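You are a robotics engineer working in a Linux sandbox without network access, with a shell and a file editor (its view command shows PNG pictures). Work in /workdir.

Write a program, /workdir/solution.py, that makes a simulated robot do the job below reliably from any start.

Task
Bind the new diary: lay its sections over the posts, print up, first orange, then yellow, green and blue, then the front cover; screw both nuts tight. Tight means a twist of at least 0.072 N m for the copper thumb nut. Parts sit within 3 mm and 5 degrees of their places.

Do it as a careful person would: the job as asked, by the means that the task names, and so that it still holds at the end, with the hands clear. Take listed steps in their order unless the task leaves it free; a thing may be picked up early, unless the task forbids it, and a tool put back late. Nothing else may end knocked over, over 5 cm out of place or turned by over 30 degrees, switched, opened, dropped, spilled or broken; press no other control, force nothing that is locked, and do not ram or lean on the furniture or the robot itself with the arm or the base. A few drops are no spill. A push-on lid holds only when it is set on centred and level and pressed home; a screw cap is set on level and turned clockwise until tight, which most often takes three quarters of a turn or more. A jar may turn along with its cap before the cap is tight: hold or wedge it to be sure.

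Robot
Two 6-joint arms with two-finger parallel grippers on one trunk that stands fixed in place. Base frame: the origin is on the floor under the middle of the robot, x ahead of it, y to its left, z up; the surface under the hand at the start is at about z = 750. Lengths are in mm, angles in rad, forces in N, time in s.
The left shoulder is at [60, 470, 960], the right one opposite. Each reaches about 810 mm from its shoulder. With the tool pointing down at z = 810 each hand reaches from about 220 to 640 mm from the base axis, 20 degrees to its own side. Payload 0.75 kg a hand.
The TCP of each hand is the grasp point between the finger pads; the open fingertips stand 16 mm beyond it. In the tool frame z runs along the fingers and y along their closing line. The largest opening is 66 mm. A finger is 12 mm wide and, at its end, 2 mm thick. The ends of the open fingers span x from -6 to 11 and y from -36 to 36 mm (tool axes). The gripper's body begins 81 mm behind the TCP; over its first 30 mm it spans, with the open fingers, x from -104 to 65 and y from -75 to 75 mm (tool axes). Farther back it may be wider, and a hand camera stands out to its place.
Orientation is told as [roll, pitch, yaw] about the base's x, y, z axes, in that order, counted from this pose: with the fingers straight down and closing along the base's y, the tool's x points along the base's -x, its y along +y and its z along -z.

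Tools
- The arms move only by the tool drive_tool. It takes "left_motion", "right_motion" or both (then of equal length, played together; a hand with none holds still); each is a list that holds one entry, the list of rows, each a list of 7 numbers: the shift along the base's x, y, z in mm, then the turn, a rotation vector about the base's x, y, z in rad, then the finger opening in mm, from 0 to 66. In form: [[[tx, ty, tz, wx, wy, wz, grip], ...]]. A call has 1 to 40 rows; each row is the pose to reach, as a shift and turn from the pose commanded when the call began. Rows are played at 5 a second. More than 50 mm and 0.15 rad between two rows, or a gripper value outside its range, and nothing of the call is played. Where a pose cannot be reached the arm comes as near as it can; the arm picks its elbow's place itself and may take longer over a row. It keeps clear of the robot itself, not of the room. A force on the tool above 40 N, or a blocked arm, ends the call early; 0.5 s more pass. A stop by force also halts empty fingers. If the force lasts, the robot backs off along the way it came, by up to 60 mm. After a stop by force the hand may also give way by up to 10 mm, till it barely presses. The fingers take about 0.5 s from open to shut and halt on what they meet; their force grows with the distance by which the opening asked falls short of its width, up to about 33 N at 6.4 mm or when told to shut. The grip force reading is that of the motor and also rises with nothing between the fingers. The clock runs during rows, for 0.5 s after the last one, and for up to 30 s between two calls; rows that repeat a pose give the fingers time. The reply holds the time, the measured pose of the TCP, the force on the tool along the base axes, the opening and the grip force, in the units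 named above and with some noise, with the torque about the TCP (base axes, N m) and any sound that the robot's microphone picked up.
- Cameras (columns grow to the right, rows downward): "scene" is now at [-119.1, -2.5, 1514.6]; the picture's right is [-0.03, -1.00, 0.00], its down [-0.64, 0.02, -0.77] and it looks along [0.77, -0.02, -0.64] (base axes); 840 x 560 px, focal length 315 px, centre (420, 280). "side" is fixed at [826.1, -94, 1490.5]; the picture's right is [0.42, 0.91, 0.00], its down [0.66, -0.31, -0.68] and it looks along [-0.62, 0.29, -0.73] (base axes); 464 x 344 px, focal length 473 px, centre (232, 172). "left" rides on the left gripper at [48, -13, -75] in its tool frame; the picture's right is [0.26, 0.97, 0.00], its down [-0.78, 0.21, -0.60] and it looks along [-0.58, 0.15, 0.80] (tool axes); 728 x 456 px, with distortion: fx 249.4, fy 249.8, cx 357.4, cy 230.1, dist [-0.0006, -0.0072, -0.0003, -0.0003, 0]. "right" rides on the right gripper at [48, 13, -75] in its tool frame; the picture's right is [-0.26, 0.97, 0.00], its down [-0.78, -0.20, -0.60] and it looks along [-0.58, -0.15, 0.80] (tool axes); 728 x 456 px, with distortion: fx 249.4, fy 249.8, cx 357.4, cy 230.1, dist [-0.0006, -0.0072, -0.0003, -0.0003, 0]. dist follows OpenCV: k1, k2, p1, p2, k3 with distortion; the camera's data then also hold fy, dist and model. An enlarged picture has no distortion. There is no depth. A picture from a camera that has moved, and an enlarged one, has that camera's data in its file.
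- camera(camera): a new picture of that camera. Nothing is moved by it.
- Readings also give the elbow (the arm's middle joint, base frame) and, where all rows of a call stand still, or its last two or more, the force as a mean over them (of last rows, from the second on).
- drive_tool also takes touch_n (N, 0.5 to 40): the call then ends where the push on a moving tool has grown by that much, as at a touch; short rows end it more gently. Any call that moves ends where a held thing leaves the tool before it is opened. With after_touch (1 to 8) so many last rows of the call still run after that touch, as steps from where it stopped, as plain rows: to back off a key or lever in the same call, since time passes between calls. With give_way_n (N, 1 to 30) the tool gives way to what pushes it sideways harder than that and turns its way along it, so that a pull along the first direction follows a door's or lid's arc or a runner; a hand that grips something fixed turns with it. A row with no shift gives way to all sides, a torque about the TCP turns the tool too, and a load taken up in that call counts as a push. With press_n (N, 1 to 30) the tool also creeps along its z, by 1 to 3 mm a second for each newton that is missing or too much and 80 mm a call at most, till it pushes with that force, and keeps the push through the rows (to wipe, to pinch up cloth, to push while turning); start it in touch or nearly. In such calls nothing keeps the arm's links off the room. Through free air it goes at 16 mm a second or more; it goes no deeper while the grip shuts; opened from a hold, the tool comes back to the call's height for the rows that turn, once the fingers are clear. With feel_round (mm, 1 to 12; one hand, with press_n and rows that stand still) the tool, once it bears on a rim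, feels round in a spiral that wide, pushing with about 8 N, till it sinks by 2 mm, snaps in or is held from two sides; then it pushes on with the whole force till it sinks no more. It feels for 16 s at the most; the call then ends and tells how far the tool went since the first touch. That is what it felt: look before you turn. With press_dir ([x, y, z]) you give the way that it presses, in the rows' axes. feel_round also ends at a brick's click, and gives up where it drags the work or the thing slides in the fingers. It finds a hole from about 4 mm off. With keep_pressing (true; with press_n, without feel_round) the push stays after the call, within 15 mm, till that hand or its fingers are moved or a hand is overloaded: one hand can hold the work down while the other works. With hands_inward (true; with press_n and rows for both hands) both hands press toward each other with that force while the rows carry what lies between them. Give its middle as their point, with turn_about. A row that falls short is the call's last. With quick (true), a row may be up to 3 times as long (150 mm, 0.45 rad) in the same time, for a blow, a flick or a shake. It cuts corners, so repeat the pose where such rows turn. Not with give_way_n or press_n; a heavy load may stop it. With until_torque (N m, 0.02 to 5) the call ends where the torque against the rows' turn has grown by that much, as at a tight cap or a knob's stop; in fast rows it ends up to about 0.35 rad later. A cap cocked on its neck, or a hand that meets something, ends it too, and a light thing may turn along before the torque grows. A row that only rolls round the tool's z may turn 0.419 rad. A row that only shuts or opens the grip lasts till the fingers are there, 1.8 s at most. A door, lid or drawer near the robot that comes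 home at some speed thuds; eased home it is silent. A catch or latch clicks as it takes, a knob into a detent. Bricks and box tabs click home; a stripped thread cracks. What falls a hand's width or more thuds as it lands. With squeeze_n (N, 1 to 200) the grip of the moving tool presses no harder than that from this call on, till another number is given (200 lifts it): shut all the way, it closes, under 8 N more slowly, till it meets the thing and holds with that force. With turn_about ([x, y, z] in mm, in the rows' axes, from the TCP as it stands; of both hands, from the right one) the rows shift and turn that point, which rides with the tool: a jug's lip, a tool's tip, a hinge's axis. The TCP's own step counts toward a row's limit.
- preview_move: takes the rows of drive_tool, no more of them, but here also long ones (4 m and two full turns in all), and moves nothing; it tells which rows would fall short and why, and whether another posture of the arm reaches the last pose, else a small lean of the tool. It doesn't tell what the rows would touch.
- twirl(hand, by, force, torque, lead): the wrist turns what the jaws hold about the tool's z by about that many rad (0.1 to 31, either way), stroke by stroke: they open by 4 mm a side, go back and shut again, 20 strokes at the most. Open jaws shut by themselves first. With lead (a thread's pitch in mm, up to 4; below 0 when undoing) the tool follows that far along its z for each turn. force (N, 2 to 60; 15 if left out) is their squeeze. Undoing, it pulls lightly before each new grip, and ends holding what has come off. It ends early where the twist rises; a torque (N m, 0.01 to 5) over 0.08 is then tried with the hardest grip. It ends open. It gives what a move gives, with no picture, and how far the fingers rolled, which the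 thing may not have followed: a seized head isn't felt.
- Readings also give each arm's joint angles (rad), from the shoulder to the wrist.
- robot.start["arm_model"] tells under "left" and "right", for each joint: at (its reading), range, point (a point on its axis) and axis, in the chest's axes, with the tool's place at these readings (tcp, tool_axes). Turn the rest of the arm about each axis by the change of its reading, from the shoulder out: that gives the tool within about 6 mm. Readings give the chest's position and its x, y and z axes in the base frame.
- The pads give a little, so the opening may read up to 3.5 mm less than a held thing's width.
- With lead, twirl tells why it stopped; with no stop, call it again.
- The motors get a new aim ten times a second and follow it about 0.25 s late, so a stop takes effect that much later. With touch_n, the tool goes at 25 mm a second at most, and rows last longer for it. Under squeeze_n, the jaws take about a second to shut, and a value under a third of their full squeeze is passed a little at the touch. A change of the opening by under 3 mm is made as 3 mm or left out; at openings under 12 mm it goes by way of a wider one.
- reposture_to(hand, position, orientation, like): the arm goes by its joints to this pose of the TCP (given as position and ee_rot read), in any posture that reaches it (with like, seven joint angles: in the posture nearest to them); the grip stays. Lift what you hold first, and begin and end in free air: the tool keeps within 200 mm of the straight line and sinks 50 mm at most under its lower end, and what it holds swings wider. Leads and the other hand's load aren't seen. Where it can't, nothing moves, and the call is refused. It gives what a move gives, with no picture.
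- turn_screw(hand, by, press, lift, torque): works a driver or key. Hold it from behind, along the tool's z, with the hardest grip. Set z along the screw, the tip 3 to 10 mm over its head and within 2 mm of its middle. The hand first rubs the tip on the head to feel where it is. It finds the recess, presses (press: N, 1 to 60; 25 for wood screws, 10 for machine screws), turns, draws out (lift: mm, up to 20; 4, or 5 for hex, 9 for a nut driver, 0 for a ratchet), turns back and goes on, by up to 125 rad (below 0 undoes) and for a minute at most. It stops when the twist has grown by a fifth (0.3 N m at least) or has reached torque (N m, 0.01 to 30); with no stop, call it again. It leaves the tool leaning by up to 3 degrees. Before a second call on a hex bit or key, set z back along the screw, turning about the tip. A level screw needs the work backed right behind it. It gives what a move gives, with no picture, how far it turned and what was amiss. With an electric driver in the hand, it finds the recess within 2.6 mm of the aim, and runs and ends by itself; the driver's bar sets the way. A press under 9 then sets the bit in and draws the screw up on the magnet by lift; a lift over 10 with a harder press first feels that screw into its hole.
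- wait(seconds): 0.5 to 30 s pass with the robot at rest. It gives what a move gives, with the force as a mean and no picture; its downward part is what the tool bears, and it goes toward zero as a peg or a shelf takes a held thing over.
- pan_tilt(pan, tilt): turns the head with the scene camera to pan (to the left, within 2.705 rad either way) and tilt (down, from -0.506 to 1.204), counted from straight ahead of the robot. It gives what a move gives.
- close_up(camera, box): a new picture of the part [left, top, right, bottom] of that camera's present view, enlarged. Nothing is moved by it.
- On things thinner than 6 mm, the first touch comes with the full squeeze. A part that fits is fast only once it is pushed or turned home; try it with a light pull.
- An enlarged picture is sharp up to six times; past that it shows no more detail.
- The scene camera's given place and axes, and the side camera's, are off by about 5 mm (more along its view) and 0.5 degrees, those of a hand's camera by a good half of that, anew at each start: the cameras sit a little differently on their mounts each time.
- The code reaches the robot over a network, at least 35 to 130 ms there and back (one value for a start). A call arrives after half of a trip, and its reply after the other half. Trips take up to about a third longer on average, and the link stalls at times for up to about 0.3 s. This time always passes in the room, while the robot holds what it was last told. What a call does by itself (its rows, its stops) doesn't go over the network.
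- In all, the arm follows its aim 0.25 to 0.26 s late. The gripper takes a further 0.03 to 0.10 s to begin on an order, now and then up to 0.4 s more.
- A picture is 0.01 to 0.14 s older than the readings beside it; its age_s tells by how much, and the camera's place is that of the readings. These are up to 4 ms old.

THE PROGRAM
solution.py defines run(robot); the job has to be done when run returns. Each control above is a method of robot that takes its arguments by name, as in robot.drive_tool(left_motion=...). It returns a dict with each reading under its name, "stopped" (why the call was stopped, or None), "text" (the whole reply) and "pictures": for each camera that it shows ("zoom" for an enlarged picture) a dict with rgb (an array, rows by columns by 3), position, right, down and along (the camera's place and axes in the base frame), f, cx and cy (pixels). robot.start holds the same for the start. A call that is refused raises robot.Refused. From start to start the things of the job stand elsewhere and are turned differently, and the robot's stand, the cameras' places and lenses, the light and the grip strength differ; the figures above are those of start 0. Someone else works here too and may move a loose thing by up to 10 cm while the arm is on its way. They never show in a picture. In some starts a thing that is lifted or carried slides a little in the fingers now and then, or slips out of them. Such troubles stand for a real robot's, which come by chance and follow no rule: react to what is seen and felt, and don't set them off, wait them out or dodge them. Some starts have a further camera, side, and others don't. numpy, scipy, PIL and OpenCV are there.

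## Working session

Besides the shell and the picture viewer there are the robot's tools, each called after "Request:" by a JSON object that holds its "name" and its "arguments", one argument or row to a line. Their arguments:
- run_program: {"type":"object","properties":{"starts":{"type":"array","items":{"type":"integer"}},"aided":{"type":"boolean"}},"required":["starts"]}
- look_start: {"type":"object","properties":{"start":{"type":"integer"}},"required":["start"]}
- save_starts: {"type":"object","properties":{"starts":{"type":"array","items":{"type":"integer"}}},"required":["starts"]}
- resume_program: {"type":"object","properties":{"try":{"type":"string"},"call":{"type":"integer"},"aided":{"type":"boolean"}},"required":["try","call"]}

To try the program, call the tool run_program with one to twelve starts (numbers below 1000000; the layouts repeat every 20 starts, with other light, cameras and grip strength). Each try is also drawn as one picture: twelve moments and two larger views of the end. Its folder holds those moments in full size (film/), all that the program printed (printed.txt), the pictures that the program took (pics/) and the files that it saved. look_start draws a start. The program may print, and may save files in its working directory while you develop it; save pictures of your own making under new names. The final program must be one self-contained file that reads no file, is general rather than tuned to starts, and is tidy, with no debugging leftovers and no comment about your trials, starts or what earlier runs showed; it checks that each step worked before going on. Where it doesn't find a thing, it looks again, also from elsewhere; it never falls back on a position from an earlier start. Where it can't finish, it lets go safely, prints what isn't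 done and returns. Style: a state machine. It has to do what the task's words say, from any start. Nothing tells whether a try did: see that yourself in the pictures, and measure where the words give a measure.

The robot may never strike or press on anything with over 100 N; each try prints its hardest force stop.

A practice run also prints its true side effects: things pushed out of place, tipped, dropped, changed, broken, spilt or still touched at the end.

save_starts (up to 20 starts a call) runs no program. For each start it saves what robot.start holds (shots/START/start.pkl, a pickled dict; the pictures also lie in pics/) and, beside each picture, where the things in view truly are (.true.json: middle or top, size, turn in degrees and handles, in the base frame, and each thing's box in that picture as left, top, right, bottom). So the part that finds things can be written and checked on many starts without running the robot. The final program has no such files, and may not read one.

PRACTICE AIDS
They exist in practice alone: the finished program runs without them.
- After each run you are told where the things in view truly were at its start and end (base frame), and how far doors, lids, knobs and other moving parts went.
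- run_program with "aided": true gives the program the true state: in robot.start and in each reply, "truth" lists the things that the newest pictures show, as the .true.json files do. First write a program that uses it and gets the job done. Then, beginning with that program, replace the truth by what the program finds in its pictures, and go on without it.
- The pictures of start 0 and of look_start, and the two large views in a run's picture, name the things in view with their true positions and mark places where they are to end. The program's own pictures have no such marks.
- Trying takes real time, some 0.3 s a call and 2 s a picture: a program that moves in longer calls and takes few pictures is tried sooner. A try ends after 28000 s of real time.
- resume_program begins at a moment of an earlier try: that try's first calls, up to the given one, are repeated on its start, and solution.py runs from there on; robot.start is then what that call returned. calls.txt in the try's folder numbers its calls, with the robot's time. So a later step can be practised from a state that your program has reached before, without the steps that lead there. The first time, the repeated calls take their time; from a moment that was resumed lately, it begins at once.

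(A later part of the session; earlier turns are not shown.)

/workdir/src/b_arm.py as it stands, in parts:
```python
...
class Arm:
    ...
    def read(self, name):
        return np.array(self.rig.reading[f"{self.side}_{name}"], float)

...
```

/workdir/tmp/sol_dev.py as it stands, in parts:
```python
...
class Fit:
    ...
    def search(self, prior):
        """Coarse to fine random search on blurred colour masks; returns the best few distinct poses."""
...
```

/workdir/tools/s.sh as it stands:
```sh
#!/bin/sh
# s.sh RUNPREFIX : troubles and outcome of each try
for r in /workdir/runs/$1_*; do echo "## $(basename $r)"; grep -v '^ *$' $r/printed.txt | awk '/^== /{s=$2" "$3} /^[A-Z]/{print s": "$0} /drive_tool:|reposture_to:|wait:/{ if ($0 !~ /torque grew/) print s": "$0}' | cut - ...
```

Request:
{"name": "run_program", "arguments": {
  "starts": [400,401,402,403,404,405,406,407,408,409]
}}

```text
start 400: the program ran to its end; ended at 1757 s after 888 calls; force stops 0; side effects: none; picture: runs/049_start400/film.png
truly, at the start (base frame, mm): orange diary section middle [389.0, 193.0, 810.0], turned -93.0 degrees; yellow diary section middle [394.0, 307.0, 810.0], turned -93.0 degrees; green diary section middle [387.0, 155.0, 810.0], turned -93.0 degrees; blue diary section middle [392.0, 269.0, 810.0], turned -93.0 degrees; front cover middle [390.0, 231.0, 812.0], turned 87.0 degrees; copper thumb nut middle [494.0, 171.0, 755.0], turned -21.0 degrees; copper thumb nut middle [372.0, 65.0, 755.0], turned -143.0 degrees; back cover middle [405.0, -47.0, 816.0], turned -90.0 degrees; binding cradle middle [405.0, -46.0, 776.0], turned -90.0 degrees; letter sorter middle [390.0, 231.0, 770.0], turned -93.0 degrees; red travel brush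 middle [377.0, 498.0, 811.0], turned -90.0 degrees; blue travel brush middle [433.0, 498.0, 811.0], turned -90.0 degrees; brush holder middle [405.0, 498.0, 753.0], turned -90.0 degrees; january card middle [574.0, -105.0, 750.0], turned -98.0 degrees; swatch card middle [582.0, 25.0, 750.0], turned -79.0 degrees
truly, at the end (base frame, mm): orange diary section middle [396.0, -55.0, 805.0], turned -90.0 degrees; yellow diary section middle [396.0, -55.0, 810.0], turned -89.0 degrees; green diary section middle [396.0, -55.0, 815.0], turned -89.0 degrees; blue diary section middle [396.0, -55.0, 820.0], turned -90.0 degrees; front cover middle [396.0, -57.0, 824.0], turned -89.0 degrees; copper thumb nut middle [356.0, -16.0, 831.0], turned -35.0 degrees; copper thumb nut middle [436.0, -15.0, 831.0], turned 47.0 degrees; red travel brush middle [377.0, 498.0, 811.0], turned -90.0 degrees; blue travel brush middle [433.0, 498.0, 811.0], turned -90.0 degrees; brush holder middle [405.0, 498.0, 753.0], turned -90.0 degrees; mixing dish middle [385.0, 603.0, 748.0], turned -90.0 degrees; letter sorter middle [390.0, 233.0, 770.0], turned -93.0 degrees; water pot lid middle [520.0, 488.0, 745.0], turned -90.0 degrees; steel water pot middle [520.0, 563.0, 757.0], turned -90.0 degrees; pencil middle [555.0, -320.0, 754.0], turned -87.0 degrees; water pot lid middle [595.0, 488.0, 745.0], turned -90.0 degrees
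truly, parts that move: ink pad lid turns from 0 (shut) to 175 (open) degrees: -0 at the start, -0 to -0 on the way, -0 at the end; paint tin lid turns from 0 (shut) to 115 (open) degrees: -0 at the start, -0 to -0 on the way, -0 at the end

start 401: the program ran to its end; ended at 1584 s after 768 calls; force stops 0; side effects: none; picture: runs/049_start401/film.png
truly, at the start (base frame, mm): orange diary section middle [455.0, -28.0, 810.0], turned -90.0 degrees; yellow diary section middle [455.0, 86.0, 810.0], turned -90.0 degrees; green diary section middle [455.0, -66.0, 810.0], turned -90.0 degrees; blue diary section middle [455.0, 48.0, 810.0], turned -90.0 degrees; front cover middle [455.0, 10.0, 812.0], turned 90.0 degrees; copper thumb nut middle [524.0, -146.0, 755.0], turned -35.0 degrees; copper thumb nut middle [470.0, -110.0, 755.0], turned 60.0 degrees; letter sorter middle [455.0, 10.0, 770.0], turned -90.0 degrees; back cover middle [455.0, -247.0, 816.0], turned -90.0 degrees; red travel brush middle [427.0, 298.0, 811.0], turned -90.0 degrees; binding cradle middle [455.0, -246.0, 776.0], turned -90.0 degrees; blue travel brush middle [483.0, 298.0, 811.0], turned -90.0 degrees; brush holder middle [455.0, 298.0, 753.0], turned -90.0 degrees
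truly, at the end (base frame, mm): orange diary section middle [455.0, -246.0, 805.0], turned -90.0 degrees; yellow diary section middle [455.0, -246.0, 810.0], turned -90.0 degrees; green diary section middle [454.0, -245.0, 815.0], turned -90.0 degrees; blue diary section middle [455.0, -246.0, 820.0], turned -90.0 degrees; front cover middle [454.0, -248.0, 824.0], turned -90.0 degrees; copper thumb nut middle [495.0, -205.0, 831.0], turned -159.0 degrees; copper thumb nut middle [415.0, -205.0, 831.0], turned 24.0 degrees; red travel brush middle [427.0, 298.0, 811.0], turned -90.0 degrees; mixing dish middle [435.0, 403.0, 748.0], turned -90.0 degrees; blue travel brush middle [483.0, 298.0, 811.0], turned -90.0 degrees; back cover middle [455.0, -248.0, 816.0], turned -90.0 degrees; brush holder middle [455.0, 298.0, 753.0], turned -90.0 degrees; binding cradle middle [455.0, -247.0, 776.0], turned -90.0 degrees; steel water pot middle [570.0, 363.0, 757.0], turned -90.0 degrees; water pot lid middle [570.0, 288.0, 745.0], turned -90.0 degrees; pencil middle [605.0, -520.0, 754.0], turned -87.0 degrees
truly, parts that move: ink pad lid turns from 0 (shut) to 175 (open) degrees: -0 at the start, -0 to -0 on the way, -0 at the end; paint tin lid turns from 0 (shut) to 115 (open) degrees: -0 at the start, -0 to -0 on the way, -0 at the end; heat tool switch slides from 0 (shut) to 10 (open) mm: 0 at the start, 0 to 0 on the way, 0 at the end

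start 402: the program ran to its end; ended at 1835 s after 874 calls; force stops 0; side effects: none; picture: runs/049_start402/film.png
truly, at the start (base frame, mm): orange diary section middle [391.0, 43.0, 810.0], turned -88.0 degrees; yellow diary section middle [388.0, 157.0, 810.0], turned -88.0 degrees; green diary section middle [392.0, 5.0, 810.0], turned -88.0 degrees; blue diary section middle [389.0, 119.0, 810.0], turned -88.0 degrees; front cover middle [390.0, 81.0, 812.0], turned 92.0 degrees; copper thumb nut middle [371.0, -92.0, 755.0], turned 29.0 degrees; copper thumb nut middle [328.0, -67.0, 755.0], turned -160.0 degrees; back cover middle [405.0, -197.0, 816.0], turned -90.0 degrees; binding cradle middle [405.0, -196.0, 776.0], turned -90.0 degrees; letter sorter middle [390.0, 81.0, 770.0], turned -88.0 degrees; red travel brush middle [377.0, 348.0, 811.0], turned -90.0 degrees; blue travel brush middle [433.0, 348.0, 811.0], turned -90.0 degrees; swatch card middle [582.0, -125.0, 750.0], turned -79.0 degrees; january card middle [574.0, -255.0, 750.0], turned -98.0 degrees; brush holder middle [405.0, 348.0, 753.0], turned -90.0 degrees; ink pad lid middle [584.0, 100.0, 765.0], turned to -0.0 degrees (shut 0.0, open 175.0)
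truly, at the end (base frame, mm): orange diary section middle [356.0, -45.0, 755.0], turned 53.0 degrees; yellow diary section middle [356.0, -44.0, 760.0], turned 53.0 degrees; green diary section middle [356.0, -44.0, 765.0], turned 53.0 degrees; blue diary section middle [356.0, -44.0, 770.0], turned 53.0 degrees; front cover middle [357.0, -43.0, 774.0], turned 53.0 degrees; copper thumb nut middle [364.0, -101.0, 786.0], turned 41.0 degrees; copper thumb nut middle [300.0, -52.0, 781.0], turned 177.0 degrees; red travel brush middle [377.0, 348.0, 811.0], turned -90.0 degrees; blue travel brush middle [433.0, 348.0, 811.0], turned -90.0 degrees; mixing dish middle [385.0, 453.0, 748.0], turned -90.0 degrees; brush holder middle [405.0, 348.0, 753.0], turned -90.0 degrees; steel water pot middle [520.0, 413.0, 757.0], turned -90.0 degrees; binding cradle middle [401.0, -201.0, 776.0], turned -89.0 degrees; water pot lid middle [520.0, 338.0, 745.0], turned -90.0 degrees; pencil middle [555.0, -470.0, 754.0], turned -87.0 degrees; letter sorter middle [392.0, 145.0, 770.0], turned -97.0 degrees
truly, parts that move: ink pad lid turns from 0 (shut) to 175 (open) degrees: -0 at the start, -0 to -0 on the way, -0 at the end; paint tin lid turns from 0 (shut) to 115 (open) degrees: -0 at the start, -0 to -0 on the way, -0 at the end

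start 403: the program ran to its end; ended at 1763 s after 925 calls; force stops 0; side effects: none; picture: runs/049_start403/film.png
truly, at the start (base frame, mm): orange diary section middle [376.0, 189.0, 810.0], turned -85.0 degrees; yellow diary section middle [366.0, 303.0, 810.0], turned -85.0 degrees; green diary section middle [380.0, 151.0, 810.0], turned -85.0 degrees; blue diary section middle [369.0, 265.0, 810.0], turned -85.0 degrees; front cover middle [373.0, 227.0, 812.0], turned 95.0 degrees; copper thumb nut middle [549.0, 117.0, 755.0], turned -122.0 degrees; copper thumb nut middle [491.0, 55.0, 755.0], turned 142.0 degrees; back cover middle [405.0, -47.0, 816.0], turned -90.0 degrees; binding cradle middle [405.0, -46.0, 776.0], turned -90.0 degrees; letter sorter middle [373.0, 227.0, 770.0], turned -85.0 degrees; red travel brush middle [377.0, 498.0, 811.0], turned -90.0 degrees; blue travel brush middle [433.0, 498.0, 811.0], turned -90.0 degrees; swatch card middle [582.0, 25.0, 750.0], turned -79.0 degrees; january card middle [574.0, -105.0, 750.0], turned -98.0 degrees; brush holder middle [405.0, 498.0, 753.0], turned -90.0 degrees; ink pad lid middle [584.0, 250.0, 765.0], turned to -0.0 degrees (shut 0.0, open 175.0)
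truly, at the end (base frame, mm): orange diary section middle [403.0, -48.0, 805.0], turned -91.0 degrees; yellow diary section middle [403.0, -48.0, 810.0], turned -91.0 degrees; green diary section middle [403.0, -48.0, 815.0], turned -91.0 degrees; blue diary section middle [403.0, -48.0, 820.0], turned -91.0 degrees; front cover middle [402.0, -50.0, 824.0], turned -91.0 degrees; copper thumb nut middle [363.0, -7.0, 831.0], turned -32.0 degrees; copper thumb nut middle [443.0, -8.0, 831.0], turned -72.0 degrees; red travel brush middle [377.0, 498.0, 811.0], turned -90.0 degrees; blue travel brush middle [433.0, 498.0, 811.0], turned -90.0 degrees; brush holder middle [405.0, 498.0, 753.0], turned -90.0 degrees; mixing dish middle [385.0, 603.0, 748.0], turned -90.0 degrees; letter sorter middle [372.0, 227.0, 770.0], turned -85.0 degrees; water pot lid middle [520.0, 488.0, 745.0], turned -90.0 degrees; steel water pot middle [520.0, 563.0, 757.0], turned -90.0 degrees; pencil middle [555.0, -320.0, 754.0], turned -87.0 degrees; water pot lid middle [595.0, 488.0, 745.0], turned -90.0 degrees
truly, parts that move: ink pad lid turns from 0 (shut) to 175 (open) degrees: -0 at the start, -0 to -0 on the way, -0 at the end; paint tin lid turns from 0 (shut) to 115 (open) degrees: -0 at the start, -0 to -0 on the way, -0 at the end

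start 404: the program ran to its end; ended at 1668 s after 854 calls; force stops 0; side effects: none; picture: runs/049_start404/film.png
truly, at the start (base frame, mm): orange diary section middle [386.0, 109.0, 810.0], turned -87.0 degrees; yellow diary section middle [379.0, 223.0, 810.0], turned -87.0 degrees; green diary section middle [388.0, 71.0, 810.0], turned -87.0 degrees; blue diary section middle [381.0, 185.0, 810.0], turned -87.0 degrees; front cover middle [383.0, 147.0, 812.0], turned 93.0 degrees; copper thumb nut middle [423.0, 17.0, 755.0], turned 22.0 degrees; copper thumb nut middle [474.0, 23.0, 755.0], turned -98.0 degrees; back cover middle [405.0, -97.0, 816.0], turned -90.0 degrees; binding cradle middle [405.0, -96.0, 776.0], turned -90.0 degrees; letter sorter middle [383.0, 147.0, 770.0], turned -87.0 degrees; january card middle [574.0, -155.0, 750.0], turned -98.0 degrees; swatch card middle [582.0, -25.0, 750.0], turned -79.0 degrees; red travel brush middle [377.0, 448.0, 811.0], turned -90.0 degrees; rubber stamp middle [610.0, 90.0, 781.0], turned -59.0 degrees; blue travel brush middle [433.0, 448.0, 811.0], turned -90.0 degrees; pencil middle [555.0, -370.0, 754.0], turned -87.0 degrees
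truly, at the end (base frame, mm): orange diary section middle [407.0, -93.0, 805.0], turned -91.0 degrees; yellow diary section middle [407.0, -93.0, 810.0], turned -91.0 degrees; green diary section middle [407.0, -92.0, 815.0], turned -91.0 degrees; blue diary section middle [407.0, -93.0, 820.0], turned -91.0 degrees; front cover middle [406.0, -94.0, 824.0], turned -91.0 degrees; copper thumb nut middle [447.0, -52.0, 831.0], turned -82.0 degrees; copper thumb nut middle [367.0, -52.0, 831.0], turned 125.0 degrees; red travel brush middle [377.0, 448.0, 811.0], turned -90.0 degrees; blue travel brush middle [433.0, 448.0, 811.0], turned -90.0 degrees; brush holder middle [405.0, 448.0, 753.0], turned -90.0 degrees; mixing dish middle [385.0, 553.0, 748.0], turned -90.0 degrees; water pot lid middle [520.0, 438.0, 745.0], turned -90.0 degrees; steel water pot middle [520.0, 513.0, 757.0], turned -90.0 degrees; pencil middle [555.0, -370.0, 754.0], turned -87.0 degrees; letter sorter middle [383.0, 148.0, 770.0], turned -87.0 degrees; water pot lid middle [595.0, 438.0, 745.0], turned -90.0 degrees
truly, parts that move: ink pad lid turns from 0 (shut) to 175 (open) degrees: -0 at the start, -0 to -0 on the way, -0 at the end; paint tin lid turns from 0 (shut) to 115 (open) degrees: -0 at the start, -0 to -0 on the way, -0 at the end

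start 405: the program ran to its end; ended at 1588 s after 785 calls; force stops 0; side effects: none; picture: runs/049_start405/film.png
truly, at the start (base frame, mm): orange diary section middle [455.0, 172.0, 810.0], turned -90.0 degrees; yellow diary section middle [455.0, 286.0, 810.0], turned -90.0 degrees; green diary section middle [455.0, 134.0, 810.0], turned -90.0 degrees; blue diary section middle [455.0, 248.0, 810.0], turned -90.0 degrees; front cover middle [455.0, 210.0, 812.0], turned 90.0 degrees; copper thumb nut middle [348.0, 286.0, 755.0], turned 15.0 degrees; copper thumb nut middle [570.0, 218.0, 755.0], turned 26.0 degrees; back cover middle [455.0, -47.0, 816.0], turned -90.0 degrees; binding cradle middle [455.0, -46.0, 776.0], turned -90.0 degrees; red travel brush middle [427.0, 498.0, 811.0], turned -90.0 degrees; blue travel brush middle [483.0, 498.0, 811.0], turned -90.0 degrees; letter sorter middle [455.0, 210.0, 770.0], turned -90.0 degrees; january card middle [624.0, -105.0, 750.0], turned -98.0 degrees; brush holder middle [455.0, 498.0, 753.0], turned -90.0 degrees; swatch card middle [632.0, 25.0, 750.0], turned -79.0 degrees; water pot lid middle [570.0, 488.0, 745.0], turned -90.0 degrees
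truly, at the end (base frame, mm): orange diary section middle [446.0, -61.0, 805.0], turned -91.0 degrees; yellow diary section middle [447.0, -61.0, 810.0], turned -91.0 degrees; green diary section middle [447.0, -61.0, 815.0], turned -91.0 degrees; blue diary section middle [447.0, -61.0, 820.0], turned -90.0 degrees; front cover middle [446.0, -63.0, 824.0], turned -90.0 degrees; copper thumb nut middle [487.0, -21.0, 831.0], turned 113.0 degrees; copper thumb nut middle [407.0, -20.0, 831.0], turned -177.0 degrees; red travel brush middle [427.0, 498.0, 811.0], turned -90.0 degrees; blue travel brush middle [483.0, 498.0, 811.0], turned -90.0 degrees; brush holder middle [455.0, 498.0, 753.0], turned -90.0 degrees; mixing dish middle [435.0, 603.0, 748.0], turned -90.0 degrees; letter sorter middle [455.0, 210.0, 770.0], turned -90.0 degrees; water pot lid middle [570.0, 488.0, 745.0], turned -90.0 degrees; steel water pot middle [570.0, 563.0, 757.0], turned -90.0 degrees
truly, parts that move: ink pad lid turns from 0 (shut) to 175 (open) degrees: -0 at the start, -0 to -0 on the way, -0 at the end; paint tin lid turns from 0 (shut) to 115 (open) degrees: -0 at the start, -0 to -0 on the way, -0 at the end

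start 406: the program ran to its end; ended at 1675 s after 839 calls; force stops 0; side effects: none; picture: runs/049_start406/film.png
truly, at the start (base frame, mm): orange diary section middle [420.0, 137.0, 810.0], turned -97.0 degrees; yellow diary section middle [434.0, 250.0, 810.0], turned -97.0 degrees; green diary section middle [416.0, 99.0, 810.0], turned -97.0 degrees; blue diary section middle [429.0, 212.0, 810.0], turned -97.0 degrees; front cover middle [425.0, 175.0, 812.0], turned 83.0 degrees; copper thumb nut middle [429.0, 3.0, 755.0], turned -152.0 degrees; copper thumb nut middle [382.0, 34.0, 755.0], turned 89.0 degrees; letter sorter middle [425.0, 175.0, 770.0], turned -97.0 degrees; back cover middle [455.0, -97.0, 816.0], turned -90.0 degrees; binding cradle middle [455.0, -96.0, 776.0], turned -90.0 degrees; red travel brush middle [427.0, 448.0, 811.0], turned -90.0 degrees; blue travel brush middle [483.0, 448.0, 811.0], turned -90.0 degrees; ink pad lid middle [634.0, 200.0, 765.0], turned to -0.0 degrees (shut 0.0, open 175.0); brush holder middle [455.0, 448.0, 753.0], turned -90.0 degrees; ink pad middle [635.0, 200.0, 756.0], turned -90.0 degrees; rubber stamp middle [660.0, 90.0, 781.0], turned -59.0 degrees
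truly, at the end (base frame, mm): orange diary section middle [450.0, -98.0, 805.0], turned -91.0 degrees; yellow diary section middle [450.0, -98.0, 810.0], turned -91.0 degrees; green diary section middle [450.0, -98.0, 815.0], turned -91.0 degrees; blue diary section middle [450.0, -98.0, 820.0], turned -91.0 degrees; front cover middle [449.0, -100.0, 824.0], turned -91.0 degrees; copper thumb nut middle [410.0, -56.0, 831.0], turned -149.0 degrees; copper thumb nut middle [490.0, -59.0, 831.0], turned -104.0 degrees; red travel brush middle [427.0, 448.0, 811.0], turned -90.0 degrees; blue travel brush middle [483.0, 448.0, 811.0], turned -90.0 degrees; brush holder middle [455.0, 448.0, 753.0], turned -90.0 degrees; mixing dish middle [435.0, 553.0, 748.0], turned -90.0 degrees; letter sorter middle [424.0, 177.0, 770.0], turned -98.0 degrees; water pot lid middle [570.0, 438.0, 745.0], turned -90.0 degrees; steel water pot middle [570.0, 513.0, 757.0], turned -90.0 degrees; pencil middle [605.0, -370.0, 754.0], turned -87.0 degrees; back cover middle [449.0, -100.0, 816.0], turned -92.0 degrees
truly, parts that move: ink pad lid turns from 0 (shut) to 175 (open) degrees: -0 at the start, -0 to -0 on the way, -0 at the end; paint tin lid turns from 0 (shut) to 115 (open) degrees: -0 at the start, -0 to -0 on the way, -0 at the end

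start 407: the program ran to its end; ended at 1518 s after 751 calls; force stops 0; side effects: none; picture: runs/049_start407/film.png
truly, at the start (base frame, mm): orange diary section middle [347.0, 78.0, 810.0], turned -96.0 degrees; yellow diary section middle [360.0, 191.0, 810.0], turned -96.0 degrees; green diary section middle [343.0, 40.0, 810.0], turned -96.0 degrees; blue diary section middle [356.0, 154.0, 810.0], turned -96.0 degrees; front cover middle [351.0, 116.0, 812.0], turned 84.0 degrees; copper thumb nut middle [339.0, -22.0, 755.0], turned -77.0 degrees; copper thumb nut middle [271.0, -9.0, 755.0], turned -98.0 degrees; back cover middle [355.0, -147.0, 816.0], turned -90.0 degrees; binding cradle middle [355.0, -146.0, 776.0], turned -90.0 degrees; letter sorter middle [351.0, 116.0, 770.0], turned -96.0 degrees; red travel brush middle [327.0, 398.0, 811.0], turned -90.0 degrees; blue travel brush middle [383.0, 398.0, 811.0], turned -90.0 degrees; ink pad lid middle [534.0, 150.0, 765.0], turned to -0.0 degrees (shut 0.0, open 175.0); ink pad middle [535.0, 150.0, 756.0], turned -90.0 degrees; brush holder middle [355.0, 398.0, 753.0], turned -90.0 degrees; water pot lid middle [470.0, 388.0, 745.0], turned -90.0 degrees
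truly, at the end (base frame, mm): orange diary section middle [348.0, -159.0, 805.0], turned -92.0 degrees; yellow diary section middle [348.0, -158.0, 810.0], turned -92.0 degrees; green diary section middle [347.0, -158.0, 815.0], turned -91.0 degrees; blue diary section middle [347.0, -158.0, 820.0], turned -91.0 degrees; front cover middle [348.0, -160.0, 824.0], turned -91.0 degrees; copper thumb nut middle [308.0, -117.0, 831.0], turned -80.0 degrees; copper thumb nut middle [388.0, -119.0, 831.0], turned -44.0 degrees; red travel brush middle [327.0, 398.0, 811.0], turned -90.0 degrees; blue travel brush middle [383.0, 398.0, 811.0], turned -90.0 degrees; brush holder middle [355.0, 398.0, 753.0], turned -90.0 degrees; mixing dish middle [335.0, 503.0, 748.0], turned -90.0 degrees; steel water pot middle [470.0, 463.0, 757.0], turned -90.0 degrees; water pot lid middle [470.0, 388.0, 745.0], turned -90.0 degrees; pencil middle [505.0, -420.0, 754.0], turned -87.0 degrees; back cover middle [347.0, -161.0, 816.0], turned -92.0 degrees; steel water pot middle [545.0, 463.0, 757.0], turned -90.0 degrees
truly, parts that move: ink pad lid turns from 0 (shut) to 175 (open) degrees: -0 at the start, -0 to -0 on the way, -0 at the end; paint tin lid turns from 0 (shut) to 115 (open) degrees: -0 at the start, -0 to -0 on the way, -0 at the end

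start 408: the program ran to its end; ended at 1665 s after 872 calls; force stops 0; side effects: none; picture: runs/049_start408/film.png
truly, at the start (base frame, mm): orange diary section middle [378.0, 185.0, 810.0], turned -96.0 degrees; yellow diary section middle [389.0, 298.0, 810.0], turned -96.0 degrees; green diary section middle [374.0, 147.0, 810.0], turned -96.0 degrees; blue diary section middle [385.0, 261.0, 810.0], turned -96.0 degrees; front cover middle [382.0, 223.0, 812.0], turned 84.0 degrees; copper thumb nut middle [408.0, 93.0, 755.0], turned -39.0 degrees; copper thumb nut middle [468.0, 67.0, 755.0], turned 26.0 degrees; back cover middle [355.0, -47.0, 816.0], turned -90.0 degrees; binding cradle middle [355.0, -46.0, 776.0], turned -90.0 degrees; letter sorter middle [382.0, 223.0, 770.0], turned -96.0 degrees; january card middle [524.0, -105.0, 750.0], turned -98.0 degrees; swatch card middle [532.0, 25.0, 750.0], turned -79.0 degrees; ink pad lid middle [534.0, 250.0, 765.0], turned to -0.0 degrees (shut 0.0, open 175.0); ink pad middle [535.0, 250.0, 756.0], turned -90.0 degrees; red travel brush middle [327.0, 498.0, 811.0], turned -90.0 degrees; blue travel brush middle [383.0, 498.0, 811.0], turned -90.0 degrees
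truly, at the end (base frame, mm): orange diary section middle [355.0, -43.0, 805.0], turned -90.0 degrees; yellow diary section middle [355.0, -43.0, 810.0], turned -90.0 degrees; green diary section middle [355.0, -43.0, 815.0], turned -90.0 degrees; blue diary section middle [355.0, -43.0, 820.0], turned -90.0 degrees; front cover middle [354.0, -45.0, 824.0], turned -90.0 degrees; copper thumb nut middle [394.0, -2.0, 831.0], turned 46.0 degrees; copper thumb nut middle [314.0, -3.0, 831.0], turned -46.0 degrees; red travel brush middle [327.0, 498.0, 811.0], turned -90.0 degrees; blue travel brush middle [383.0, 498.0, 811.0], turned -90.0 degrees; brush holder middle [355.0, 498.0, 753.0], turned -90.0 degrees; mixing dish middle [335.0, 603.0, 748.0], turned -90.0 degrees; water pot lid middle [470.0, 488.0, 745.0], turned -90.0 degrees; letter sorter middle [382.0, 223.0, 770.0], turned -96.0 degrees; steel water pot middle [470.0, 563.0, 757.0], turned -90.0 degrees; pencil middle [505.0, -320.0, 754.0], turned -87.0 degrees; water pot lid middle [545.0, 488.0, 745.0], turned -90.0 degrees
truly, parts that move: ink pad lid turns from 0 (shut) to 175 (open) degrees: -0 at the start, -0 to -0 on the way, -0 at the end; paint tin lid turns from 0 (shut) to 115 (open) degrees: -0 at the start, -0 to -0 on the way, -0 at the end

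start 409: the program ran to its end; ended at 1578 s after 797 calls; force stops 0; side effects: none; picture: runs/049_start409/film.png
truly, at the start (base frame, mm): orange diary section middle [406.0, 71.0, 810.0], turned -93.0 degrees; yellow diary section middle [411.0, 185.0, 810.0], turned -93.0 degrees; green diary section middle [404.0, 33.0, 810.0], turned -93.0 degrees; blue diary section middle [409.0, 147.0, 810.0], turned -93.0 degrees; front cover middle [407.0, 109.0, 812.0], turned 87.0 degrees; copper thumb nut middle [287.0, -124.0, 755.0], turned -159.0 degrees; copper thumb nut middle [538.0, 35.0, 755.0], turned 110.0 degrees; back cover middle [405.0, -147.0, 816.0], turned -90.0 degrees; binding cradle middle [405.0, -146.0, 776.0], turned -90.0 degrees; letter sorter middle [407.0, 109.0, 770.0], turned -93.0 degrees; red travel brush middle [377.0, 398.0, 811.0], turned -90.0 degrees; blue travel brush middle [433.0, 398.0, 811.0], turned -90.0 degrees; ink pad lid middle [584.0, 150.0, 765.0], turned to -0.0 degrees (shut 0.0, open 175.0); brush holder middle [405.0, 398.0, 753.0], turned -90.0 degrees; ink pad middle [585.0, 150.0, 756.0], turned -90.0 degrees; swatch card middle [582.0, -75.0, 750.0], turned -79.0 degrees
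truly, at the end (base frame, mm): orange diary section middle [407.0, -141.0, 805.0], turned -90.0 degrees; yellow diary section middle [407.0, -141.0, 810.0], turned -90.0 degrees; green diary section middle [407.0, -141.0, 815.0], turned -90.0 degrees; blue diary section middle [407.0, -141.0, 820.0], turned -90.0 degrees; front cover middle [407.0, -143.0, 824.0], turned -90.0 degrees; copper thumb nut middle [447.0, -101.0, 831.0], turned -4.0 degrees; copper thumb nut middle [367.0, -102.0, 831.0], turned 7.0 degrees; red travel brush middle [377.0, 398.0, 811.0], turned -90.0 degrees; blue travel brush middle [433.0, 398.0, 811.0], turned -90.0 degrees; brush holder middle [405.0, 398.0, 753.0], turned -90.0 degrees; mixing dish middle [385.0, 503.0, 748.0], turned -90.0 degrees; steel water pot middle [520.0, 463.0, 757.0], turned -90.0 degrees; water pot lid middle [520.0, 388.0, 745.0], turned -90.0 degrees; pencil middle [555.0, -420.0, 754.0], turned -87.0 degrees; back cover middle [407.0, -144.0, 816.0], turned -90.0 degrees; binding cradle middle [407.0, -143.0, 776.0], turned -89.0 degrees
truly, parts that move: ink pad lid turns from 0 (shut) to 175 (open) degrees: -0 at the start, -0 to -0 on the way, -0 at the end; paint tin lid turns from 0 (shut) to 115 (open) degrees: -0 at the start, -0 to -0 on the way, -0 at the end
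```

```bash
cd /workdir; tools/s.sh 049; grep -n "^== " runs/049_start402/printed.txt | awk '{printf "%s%s %s | ",$1,$2,$3}' | cut -c1-3000
```

```text
## 049_start400
[422] pick_nut: PICK_NUT: the nut is not where it was expected
[888] finish: The diary is bound; the nuts bear 0.13 and 0.11 N m.
## 049_start401
[366] pick_nut: PICK_NUT: the nut is not where it was expected
[767] finish: The diary is bound; the nuts bear 0.17 and 0.15 N m.
## 049_start402
[535] set_nut: SET_NUT: the nut does not go onto the post
[676] set_nut: SET_NUT: the right hand is held back
[703] pass_nut: PASS_NUT: the right hand does not come down on the desk
[710] pass_nut:    [712] drive_tool: ['stopped in row 16 (right hand): the held thing left the tool; the commanded pose is now the measured one'] stopped in row 16 (right
[710] pass_nut: PASS_NUT: the right arm was stopped: stopped in row 16 (right hand): the held thing left the tool; the commanded pose is now the measured one
[722] pick_nut: PICK_NUT: the nut is not where it was expected
[736] pick_nut: PICK_NUT: the nut is not where it was expected
[758] pick_nut: PICK_NUT: the nut is not where it was expected
[770] pick_nut: PICK_NUT: the right hand does not come down on the desk
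[793] pick_nut: PICK_NUT: the nut is not where it was expected
[807] pick_nut: PICK_NUT: the nut is not where it was expected
[821] pick_nut: PICK_NUT: the nut is not where it was expected
[835] pick_nut: PICK_NUT: the right hand does not come down on the desk
[867] pick_nut: PICK_NUT: the nut is not where it was expected
[870] finish: Not done: the near nut is not on its post.
## 049_start403
[618] pick_nut:    [637] drive_tool: ['stopped in row 5 (left hand): the held thing left the tool; the commanded pose is now the measured one'] stopped in row 5 (left han
[618] pick_nut: PICK_NUT: the left arm was stopped: stopped in row 5 (left hand): the held thing left the tool; the commanded pose is now the measured one
[925] finish: The diary is bound; the nuts bear 0.13 and 0.15 N m.
## 049_start404
[853] finish: The diary is bound; the nuts bear 0.13 and 0.13 N m.
## 049_start405
[785] finish: The diary is bound; the nuts bear 0.12 and 0.12 N m.
## 049_start406
[839] finish: The diary is bound; the nuts bear 0.15 and 0.12 N m.
## 049_start407
[750] finish: The diary is bound; the nuts bear 0.15 and 0.11 N m.
## 049_start408
[606] pick_nut: PICK_NUT: the nut is not where it was expected
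[871] finish: The diary is bound; the nuts bear 0.19 and 0.12 N m.
## 049_start409
[796] finish: The diary is bound; the nuts bear 0.14 and 0.14 N m.
1:==[0] survey | 5:==[9] calibrate | 24:==[44] choose | 25:==[44] fetch | 35:==[54] hand_over | 43:==[64] thread | 63:==[84] lower | 64:==[90] check_part | 70:==[92] choose | 71:==[92] fetch | 82:==[106] hand_over | 88:==[116] thread | 108:==[143] lower | 109:==[149] check_part | 115:==[151] choose | 116:==[151] fetch | 127:==[163] hand_over | 133:==[176] thread | 153:==[199] lower | 154:==[205] check_part | 160:==[207] choose | 161:==[207] fetch | 172:==[219] hand_over | 179:==[237] thread | 199:==[263] lower | 200:==[269] check_part | 206:==[271] choose | 207:==[271] fetch | 218:==[291] hand_over | 224:==[302] thread | 245:==[330] lower | 247:==[344] check_part | 253:==[346] choose | 254:==[346] find_nut | 257:==[349] pick_nut | 263:==[365] set_nut | 270:==[393] run_down | 317:==[482] tighten | 327:==[515] choose | 328:==[515] find_nut | 330:==[518] pick_nut | 336:==[535] set_nut | 358:==[670] recover | 363:==[676] set_nut | 369:==[697] recover | 374:==[703] pass_nut | 377:==[705] recover | 382:==[710] pass_nut | 385:==[712] recover | 390:==[719] choose | 391:==[719] find_nut | 396:==[722] pick_nut | 400:==[725] recover | 405:==[733] choose | 406:==[733] find_nut | 411:==[736] pick_nut | 415:==[739] recover | 420:==[747] choose | 421:==[747] find_nut | 428:==[758] pick_nut | 432:==[761] recover | 437:==[767] choose | 438:==[767] find_nut | 443:==[770] pick_nut | 449:==[782] recover | 454:==[790] choose | 455:==[790] find_nut | 460:==[793] pick_nut | 464:==[796] recover | 469:==[802] choose | 470:==[802] find_nut | 477:==[807] pick_nut | 481:==[810] recover | 486:==[816] choose | 487:==[816] find_nut | 493:==[821] pick_nut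 | 497:==[824] recover | 502:==[832] choose | 503:==[832] find_nut | 508:==[835] pick_nut | 514:==[856] recover | 519:==[862] choose | 520:==[862] find_nut | 526:==[867] pick_nut | 530:==[870] finish | 
```

View /workdir/runs/049_start402/film.png

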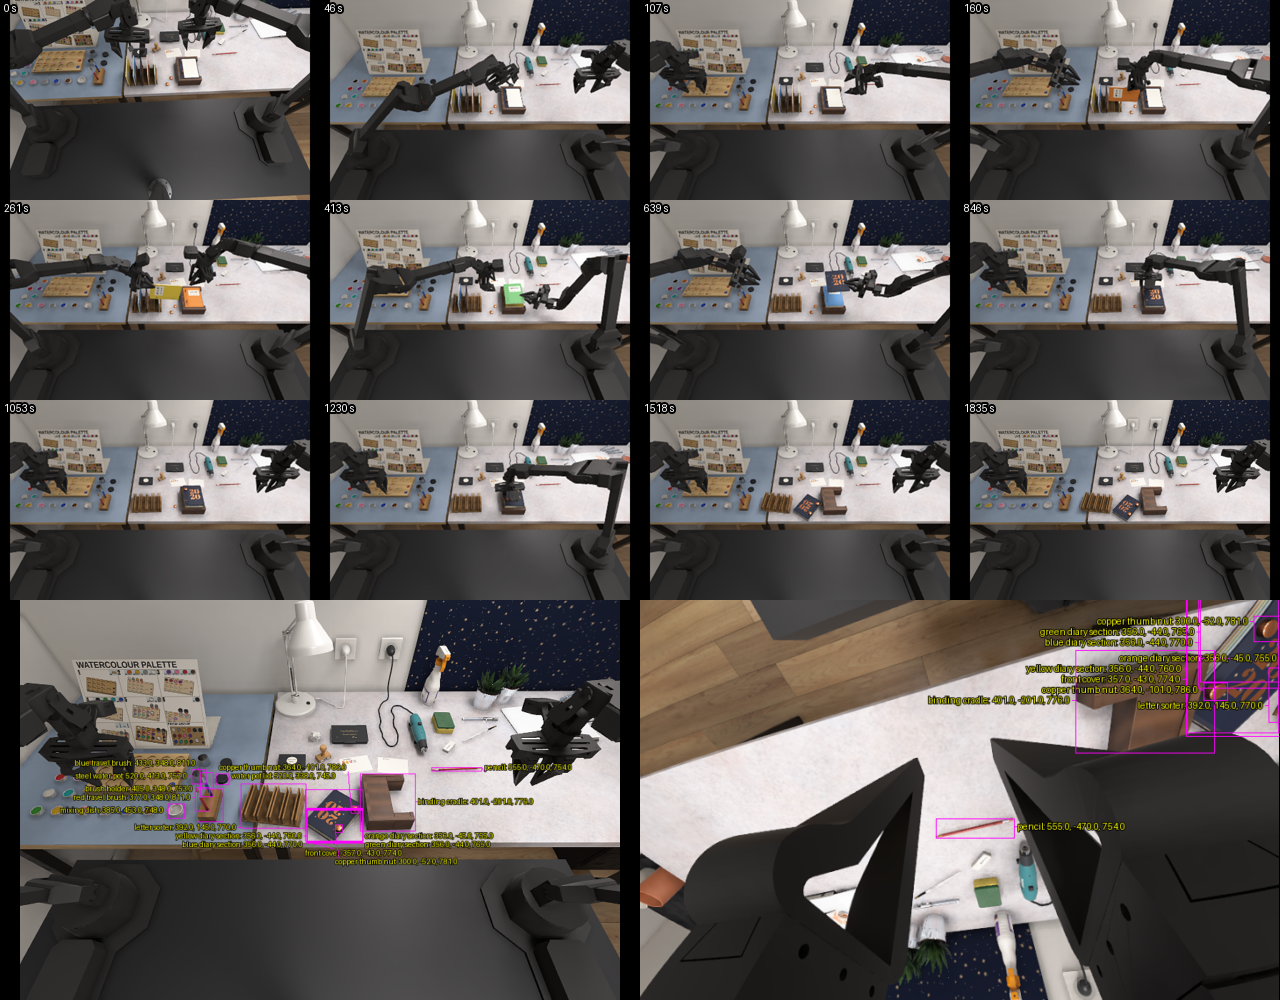

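```bash
cd /workdir && sed -n '257,272p;328,386p' runs/049_start402/printed.txt | cut -c1-220
```

```text
== [349] pick_nut t=717
   [349] plan right [328.5 -66.4 766.2] [ 0.  0. -1.] None nuts [[328.0, -66.0, 750.0], [372.0, -93.0, 750.0]]
   fit161 sight_nut [352] q0.71 n33 d [-0.  -0.8 -0. ] [-0. -0. -0.]
   [352] nut at [328.5 -67.2 750.2] 
   [362] sink right [0.24 0.47 9.07] calls 9 Fz 9.3
   [363] grasp right 18.7 33.4
== [365] set_nut t=746
   fit162 set_nut [369] q0.78 n13 d [-0.4  0.5  0. ] [ 0.  0. -0.]
   fit163 set_nut [369] q0.52 n30 d [-0.8  0.1  0. ] [-0. -0.  0.]
   [374] settle right [-0.88 -0.25  0.01] calls 4 Fz -2.5
   [381] sink right [0.74 1.05 5.79] calls 7 Fz 8.3
   [385] settle right [-0.14 -0.48  0.64] calls 1 Fz -0.1
   [393] sink right [0.01 0.37 4.01] calls 8 Fz 6.7
== [393] run_down t=792
   [394] stroke True q6 2.35 0.09 gap 18.7 [ 445.8 -153.9  846.1]
   [401] sink right [0.73 0.11 6.05] calls 6 Fz 8.9
== [515] find_nut t=1045
   fit173 find_nut [518] q0.87 n13 d [1.3 0.4 0. ] [-0.  0.  0.]
== [518] pick_nut t=1053
   [518] plan right [371.6 -92.5 766.2] [ 0.  0. -1.] None nuts [[372.0, -93.0, 750.0]]
   fit174 sight_nut [521] q0.61 n29 d [-0.8 -0.5  0. ] [ 0. -0. -0.]
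   [521] nut at [370.8 -93.1 750.2] 
   [532] sink right [1.28 0.   9.02] calls 10 Fz 11.2
   [533] grasp right 19.1 33.2
== [535] set_nut t=1085
   fit175 set_nut [539] q0.58 n9 d [ 0.7 -1.1 -0. ] [-0.  0. -0.]
   fit176 set_nut [539] q0.45 n30 d [ 1.5  0.2 -0. ] [-0.  0.  0.]
   [540] settle right [-0.94 -0.28  0.86] calls 0 Fz 6.1
   [546] sink right [-0.12  0.92  8.16] calls 6 Fz 9.4
   [554] settle right [ 0.76 -0.75  0.33] calls 5 Fz -4.5
   [569] sink right [0.52 0.07 8.  ] calls 15 Fz 9.0
   [572] settle right [ 0.52  0.27 -0.8 ] calls 0 Fz -0.1
   [576] sink right [0.42 0.13 8.01] calls 4 Fz 6.3
   [579] settle right [-0.82  0.05 -0.38] calls 0 Fz -0.4
   [585] sink right [-0.01  0.58  8.13] calls 6 Fz 8.3
   [589] settle right [ 1.39 -0.14 -0.4 ] calls 1 Fz -5.6
   [600] sink right [0.73 0.84 7.94] calls 11 Fz 9.3
   [603] settle right [-0.36 -0.56  0.38] calls 0 Fz 1.4
   [610] sink right [0.97 0.01 8.01] calls 7 Fz 12.9
   [617] settle right [-0.83  0.6   0.57] calls 4 Fz -6.1
   [627] sink right [0.27 0.68 7.96] calls 10 Fz 9.0
   [637] settle right [-0.2   1.21  0.49] calls 7 Fz -5.9
   [648] sink right [-0.44  0.82  8.19] calls 11 Fz 6.4
   [654] settle right [ 0.87 -1.03  0.45] calls 3 Fz -5.4
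   [668] sink right [0.78 0.39 7.72] calls 14 Fz 11.1
SET_NUT: the nut does not go onto the post
== [670] recover t=1283
   fit177 find_cradle [676] q0.78 n108 d [-3.5 -0.3 -0.1] [-0.   0.  -0.1]
   fit178 find_cradle [676] q0.81 n99 d [10.9 12.4 -0.1] [0.  0.  9.6]
   fit179 find_cradle [676] q0.49 n52 d [21.1  1.7  0.1] [ 0.  -0.  -0.2]
   [676] cradle [ 400.9 -197.6  803.2] -0.4 
== [676] set_nut t=1298
   fit180 set_nut [680] q0.00 n0 d [0. 0. 0.] [0. 0. 0.]
   fit181 set_nut [680] q0.33 n5 d [-18.7   2.    0. ] [ 0.  0. -0.]
   fit182 set_nut [680] q0.43 n19 d [-3.4 -0.2  0.1] [-0. -0.  0.]
   [697] settle right [-1.89  2.58  2.56] calls 16 Fz 19.6
SET_NUT: the right hand is held back
== [697] recover t=1335
   fit183 find_cradle [703] q0.91 n94 d [18.7 -2.3 -0. ] [0.  0.  0.1]
   fit184 find_cradle [703] q0.84 n102 d [10.9 12.1 -0. ] [0.  0.  9.7]
   fit185 find_cradle [703] q0.83 n102 d [11.  17.1 -0. ] [-0.   0.  -0.2]
   [703] cradle [ 400.8 -197.9  803.2] -0.3 
== [703] pass_nut t=1350
   [705] sink right [ 0.55  3.09 33.51] calls 0 Fz 26.8
PASS_NUT: the right hand does not come down on the desk
== [705] recover t=1361
   fit186 find_cradle [710] q0.81 n101 d [ 0.  -2.7 -0. ] [-0.  0.  1.]
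   fit187 find_cradle [710] q0.83 n109 d [ 5.8 14.5 -0. ] [-0.   0.   5.8]
   fit188 find_cradle [710] q0.86 n106 d [10.7  9.5 -0. ] [-0.   0.  10.7]
   [710] cradle [ 400.7 -200.5  803.2] 0.7 
== [710] pass_nut t=1373
   [712] drive_tool: ['stopped in row 16 (right hand): the held thing left the tool; the commanded pose is now the measured one'] stopped in row 16 (right hand): the held thing left the tool; the commanded pose is now th
PASS_NUT: the right arm was stopped: stopped in row 16 (right hand): the held thing left the tool; the commanded pose is now the measured one
== [712] recover t=1384
   fit189 find_cradle [719] q0.81 n97 d [ 0.4 -2.4 -0. ] [-0.   0.   0.4]
```

```bash
cd /workdir && cat > tmp/t38.py <<'EOF'
import glob,re,sys
for r in sorted(glob.glob('runs/04[3-9]_*')+glob.glob('runs/05*_*')):
    try: L=open(r+'/printed.txt').read().split('\n')
    except: continue
    on=False; row=[]
    for l in L:
        if l.startswith('== '):
            if on: print(r[5:],' '.join(row))
            on='set_nut' in l; row=[]
        elif on:
            m=re.search(r'sink right \[(.*?)\] calls (\d+) Fz (\S+)',l)
            if m: row.append('[%s|%s|%s]'%(','.join('%.1f'%float(x) for x in m[1].split()),m[2],m[3]))
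            m=re.search(r'set_nut .* q(\S+) n(\d+) d \[(.*?)\]',l)
            if m: row.append('q%s(%s)'%(m[1],','.join(m[3].split()[:2])))
EOF
python3 tmp/t38.py | cut -c1-260
```

```text
045_start207 q0.75(-0.1,0.7) q0.41(1.9,0.1) [0.3,0.2,7.4|7|9.2] [0.7,0.3,5.2|10|9.5]
045_start209 q0.71(0.3,0.4) q0.43(0.6,-0.1) [0.1,-0.4,6.2|6|3.6] [-0.1,1.1,4.0|14|7.2]
045_start209 q0.61(0.3,1.3) q0.37(-0.4,-0.1) [0.9,0.8,5.3|11|9.6] [0.2,0.6,3.2|13|10.2]
045_start220 q0.69(-0.4,-0.5) q0.37(-0.8,-0.) [0.7,0.0,7.0|9|6.2] [-0.4,0.4,4.9|9|5.6]
045_start220 q0.62(0.6,5.5) q0.58(-0.4,-0.2) [0.7,0.8,5.8|7|8.1] [-0.7,0.9,3.9|23|6.8]
045_start225 q0.69(0.1,-0.4) q0.57(0.6,-0.) [-0.8,-0.4,5.9|8|1.0] [-0.0,0.4,4.1|8|6.6]
045_start225 q0.67(0.5,-1.5) q0.61(0.8,-0.) [0.6,1.3,5.2|6|7.9] [-0.3,0.7,3.1|12|6.5]
045_start226 q0.77(0.7,-0.7) q0.45(0.7,-0.1) [-0.1,-0.3,6.5|7|3.0] [-0.5,1.0,4.2|18|5.0]
045_start226 q0.70(0.6,-0.4) q0.36(0.5,-0.) [0.3,1.1,6.9|8|5.3] [-0.1,0.3,4.6|16|6.8]
045_start231 q0.68(0.9,0.6) q0.39(-0.8,-0.1) [0.7,0.3,5.4|9|9.6] [0.8,0.1,2.9|12|7.5]
045_start231 q0.57(0.6,-0.9) q0.60(-0.4,-0.1) [0.6,0.8,6.6|6|11.0] [-0.2,0.8,4.1|13|12.2]
045_start234 q0.69(0.5,-0.3) q0.32(1.,0.1) [-0.4,0.4,7.0|7|8.4] [0.3,0.5,5.0|6|4.5]
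045_start234 q0.60(0.4,-1.) q0.54(-0.6,-0.2) [-0.7,0.0,5.2|9|6.9] [-0.1,0.4,1.9|21|5.4]
047_start321 q0.88(0.3,-0.7) q0.34(-0.6,0.1) [1.1,0.4,5.2|7|6.9] [-0.4,0.9,3.6|20|4.2]
047_start321 q0.90(0.5,0.7) q0.35(0.2,-0.) [1.6,1.9,5.7|7|7.3] [0.3,-0.0,4.4|11|7.1]
047_start324 q0.76(-0.7,-0.1) q0.61(0.6,-0.1) [0.4,0.8,6.0|5|6.0] [0.0,0.8,4.0|10|9.0]
047_start324 q0.72(0.8,1.2) q0.55(0.3,-0.1) [0.1,0.8,6.0|10|7.7] [-0.1,0.7,4.1|11|7.5]
049_start400 q0.63(0.3,-0.3) q0.49(-1.1,-0.1) [-0.6,-0.2,6.1|6|4.3] [-0.0,1.0,4.1|13|6.0]
049_start400 q0.56(0.6,0.5) q0.62(-0.4,-0.2) [0.7,1.3,6.6|5|7.0] [0.1,0.6,4.8|11|7.8]
049_start401 q0.85(0.2,0.4) q0.49(0.7,-0.2) [0.4,-0.1,6.3|6|3.4] [1.6,0.8,6.2|11|4.8] [-0.2,0.8,4.2|9|8.7]
049_start401 q0.70(0.5,-0.8) q0.57(-0.4,0.1) [1.6,1.3,5.2|6|9.1] [-0.2,0.7,3.2|14|7.1]
049_start402 q0.78(-0.4,0.5) q0.52(-0.8,0.1) [0.7,1.1,5.8|7|8.3] [0.0,0.4,4.0|8|6.7]
049_start402 q0.58(0.7,-1.1) q0.45(1.5,0.2) [-0.1,0.9,8.2|6|9.4] [0.5,0.1,8.0|15|9.0] [0.4,0.1,8.0|4|6.3] [-0.0,0.6,8.1|6|8.3] [0.7,0.8,7.9|11|9.3] [1.0,0.0,8.0|7|12.9] [0.3,0.7,8.0|10|9.0] [-0.4,0.8,8.2|11|6.4] [0.8,0.4,7.7|14|11.1]
049_start402 q0.00(0.,0.) q0.33(-18.7,2.) q0.43(-3.4,-0.2)
049_start403 q0.47(-1.6,0.1) q0.50(-1.7,0.1) q0.53(0.,-0.) [0.7,-0.0,5.5|7|4.7] [0.6,0.1,3.6|14|2.8]
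049_start403 q0.60(0.1,-0.5) q0.60(0.8,0.1) [0.3,0.1,5.5|9|7.9] [-0.2,0.8,4.3|20|9.1]
049_start404 q0.72(-0.7,0.3) q0.49(-1.1,-0.) [0.1,-0.4,6.2|8|5.2] [0.2,-0.0,4.2|8|5.5]
049_start404 q0.64(0.6,-1.5) q0.53(-0.8,-0.1) [0.0,0.6,5.7|6|8.9] [0.2,0.3,3.8|11|8.6]
049_start405 q0.68(-0.,0.2) q0.53(-0.5,-0.1) [0.5,0.6,5.6|8|2.7] [0.3,0.8,3.3|10|9.1]
049_start405 q0.66(0.5,1.3) q0.38(-0.7,-0.2) [0.5,1.3,4.9|10|8.1] [-0.1,0.9,2.6|16|9.1]
049_start406 q0.77(-0.6,-0.4) q0.40(-0.4,0.1) [-0.2,0.8,6.0|8|10.0] [0.5,-0.3,3.9|12|6.9]
049_start406 q0.62(0.2,-1.2) q0.59(0.4,-0.) [0.4,0.9,7.9|5|6.9] [0.4,0.8,5.7|7|8.3]
049_start407 q0.78(0.4,-0.1) q0.51(-0.6,-0.1) [0.8,0.5,6.5|8|9.2] [1.0,0.1,3.9|10|7.4]
049_start407 q0.74(1.4,4.8) q0.55(-0.3,-0.1) [0.0,-0.2,4.9|10|11.5] [0.8,0.3,5.0|12|9.3] [-0.4,0.6,2.9|13|10.8]
049_start408 q0.71(0.,0.5) q0.57(-0.7,-0.2) [1.0,0.6,6.5|7|9.9] [0.3,0.5,4.3|15|8.0]
049_start408 q0.78(-1.2,-0.7) q0.44(-0.8,-0.3) [0.1,0.1,6.4|7|6.3] [0.6,0.6,4.3|13|6.8]
049_start409 q0.86(-0.,0.3) q0.51(-1.1,0.) [2.1,1.5,6.2|8|5.4] [-0.0,1.2,3.9|19|6.8]
049_start409 q0.72(0.9,-0.9) q0.50(-1.2,-0.1) [0.0,0.3,5.8|8|7.6] [-0.0,0.5,3.8|14|8.2]
```

```bash
cd /workdir && W=640 H=400 COLS=2 python3 tools/show.py 049_start402 163 176 p369 p539 p680 p676
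```

```text
(no output)
```

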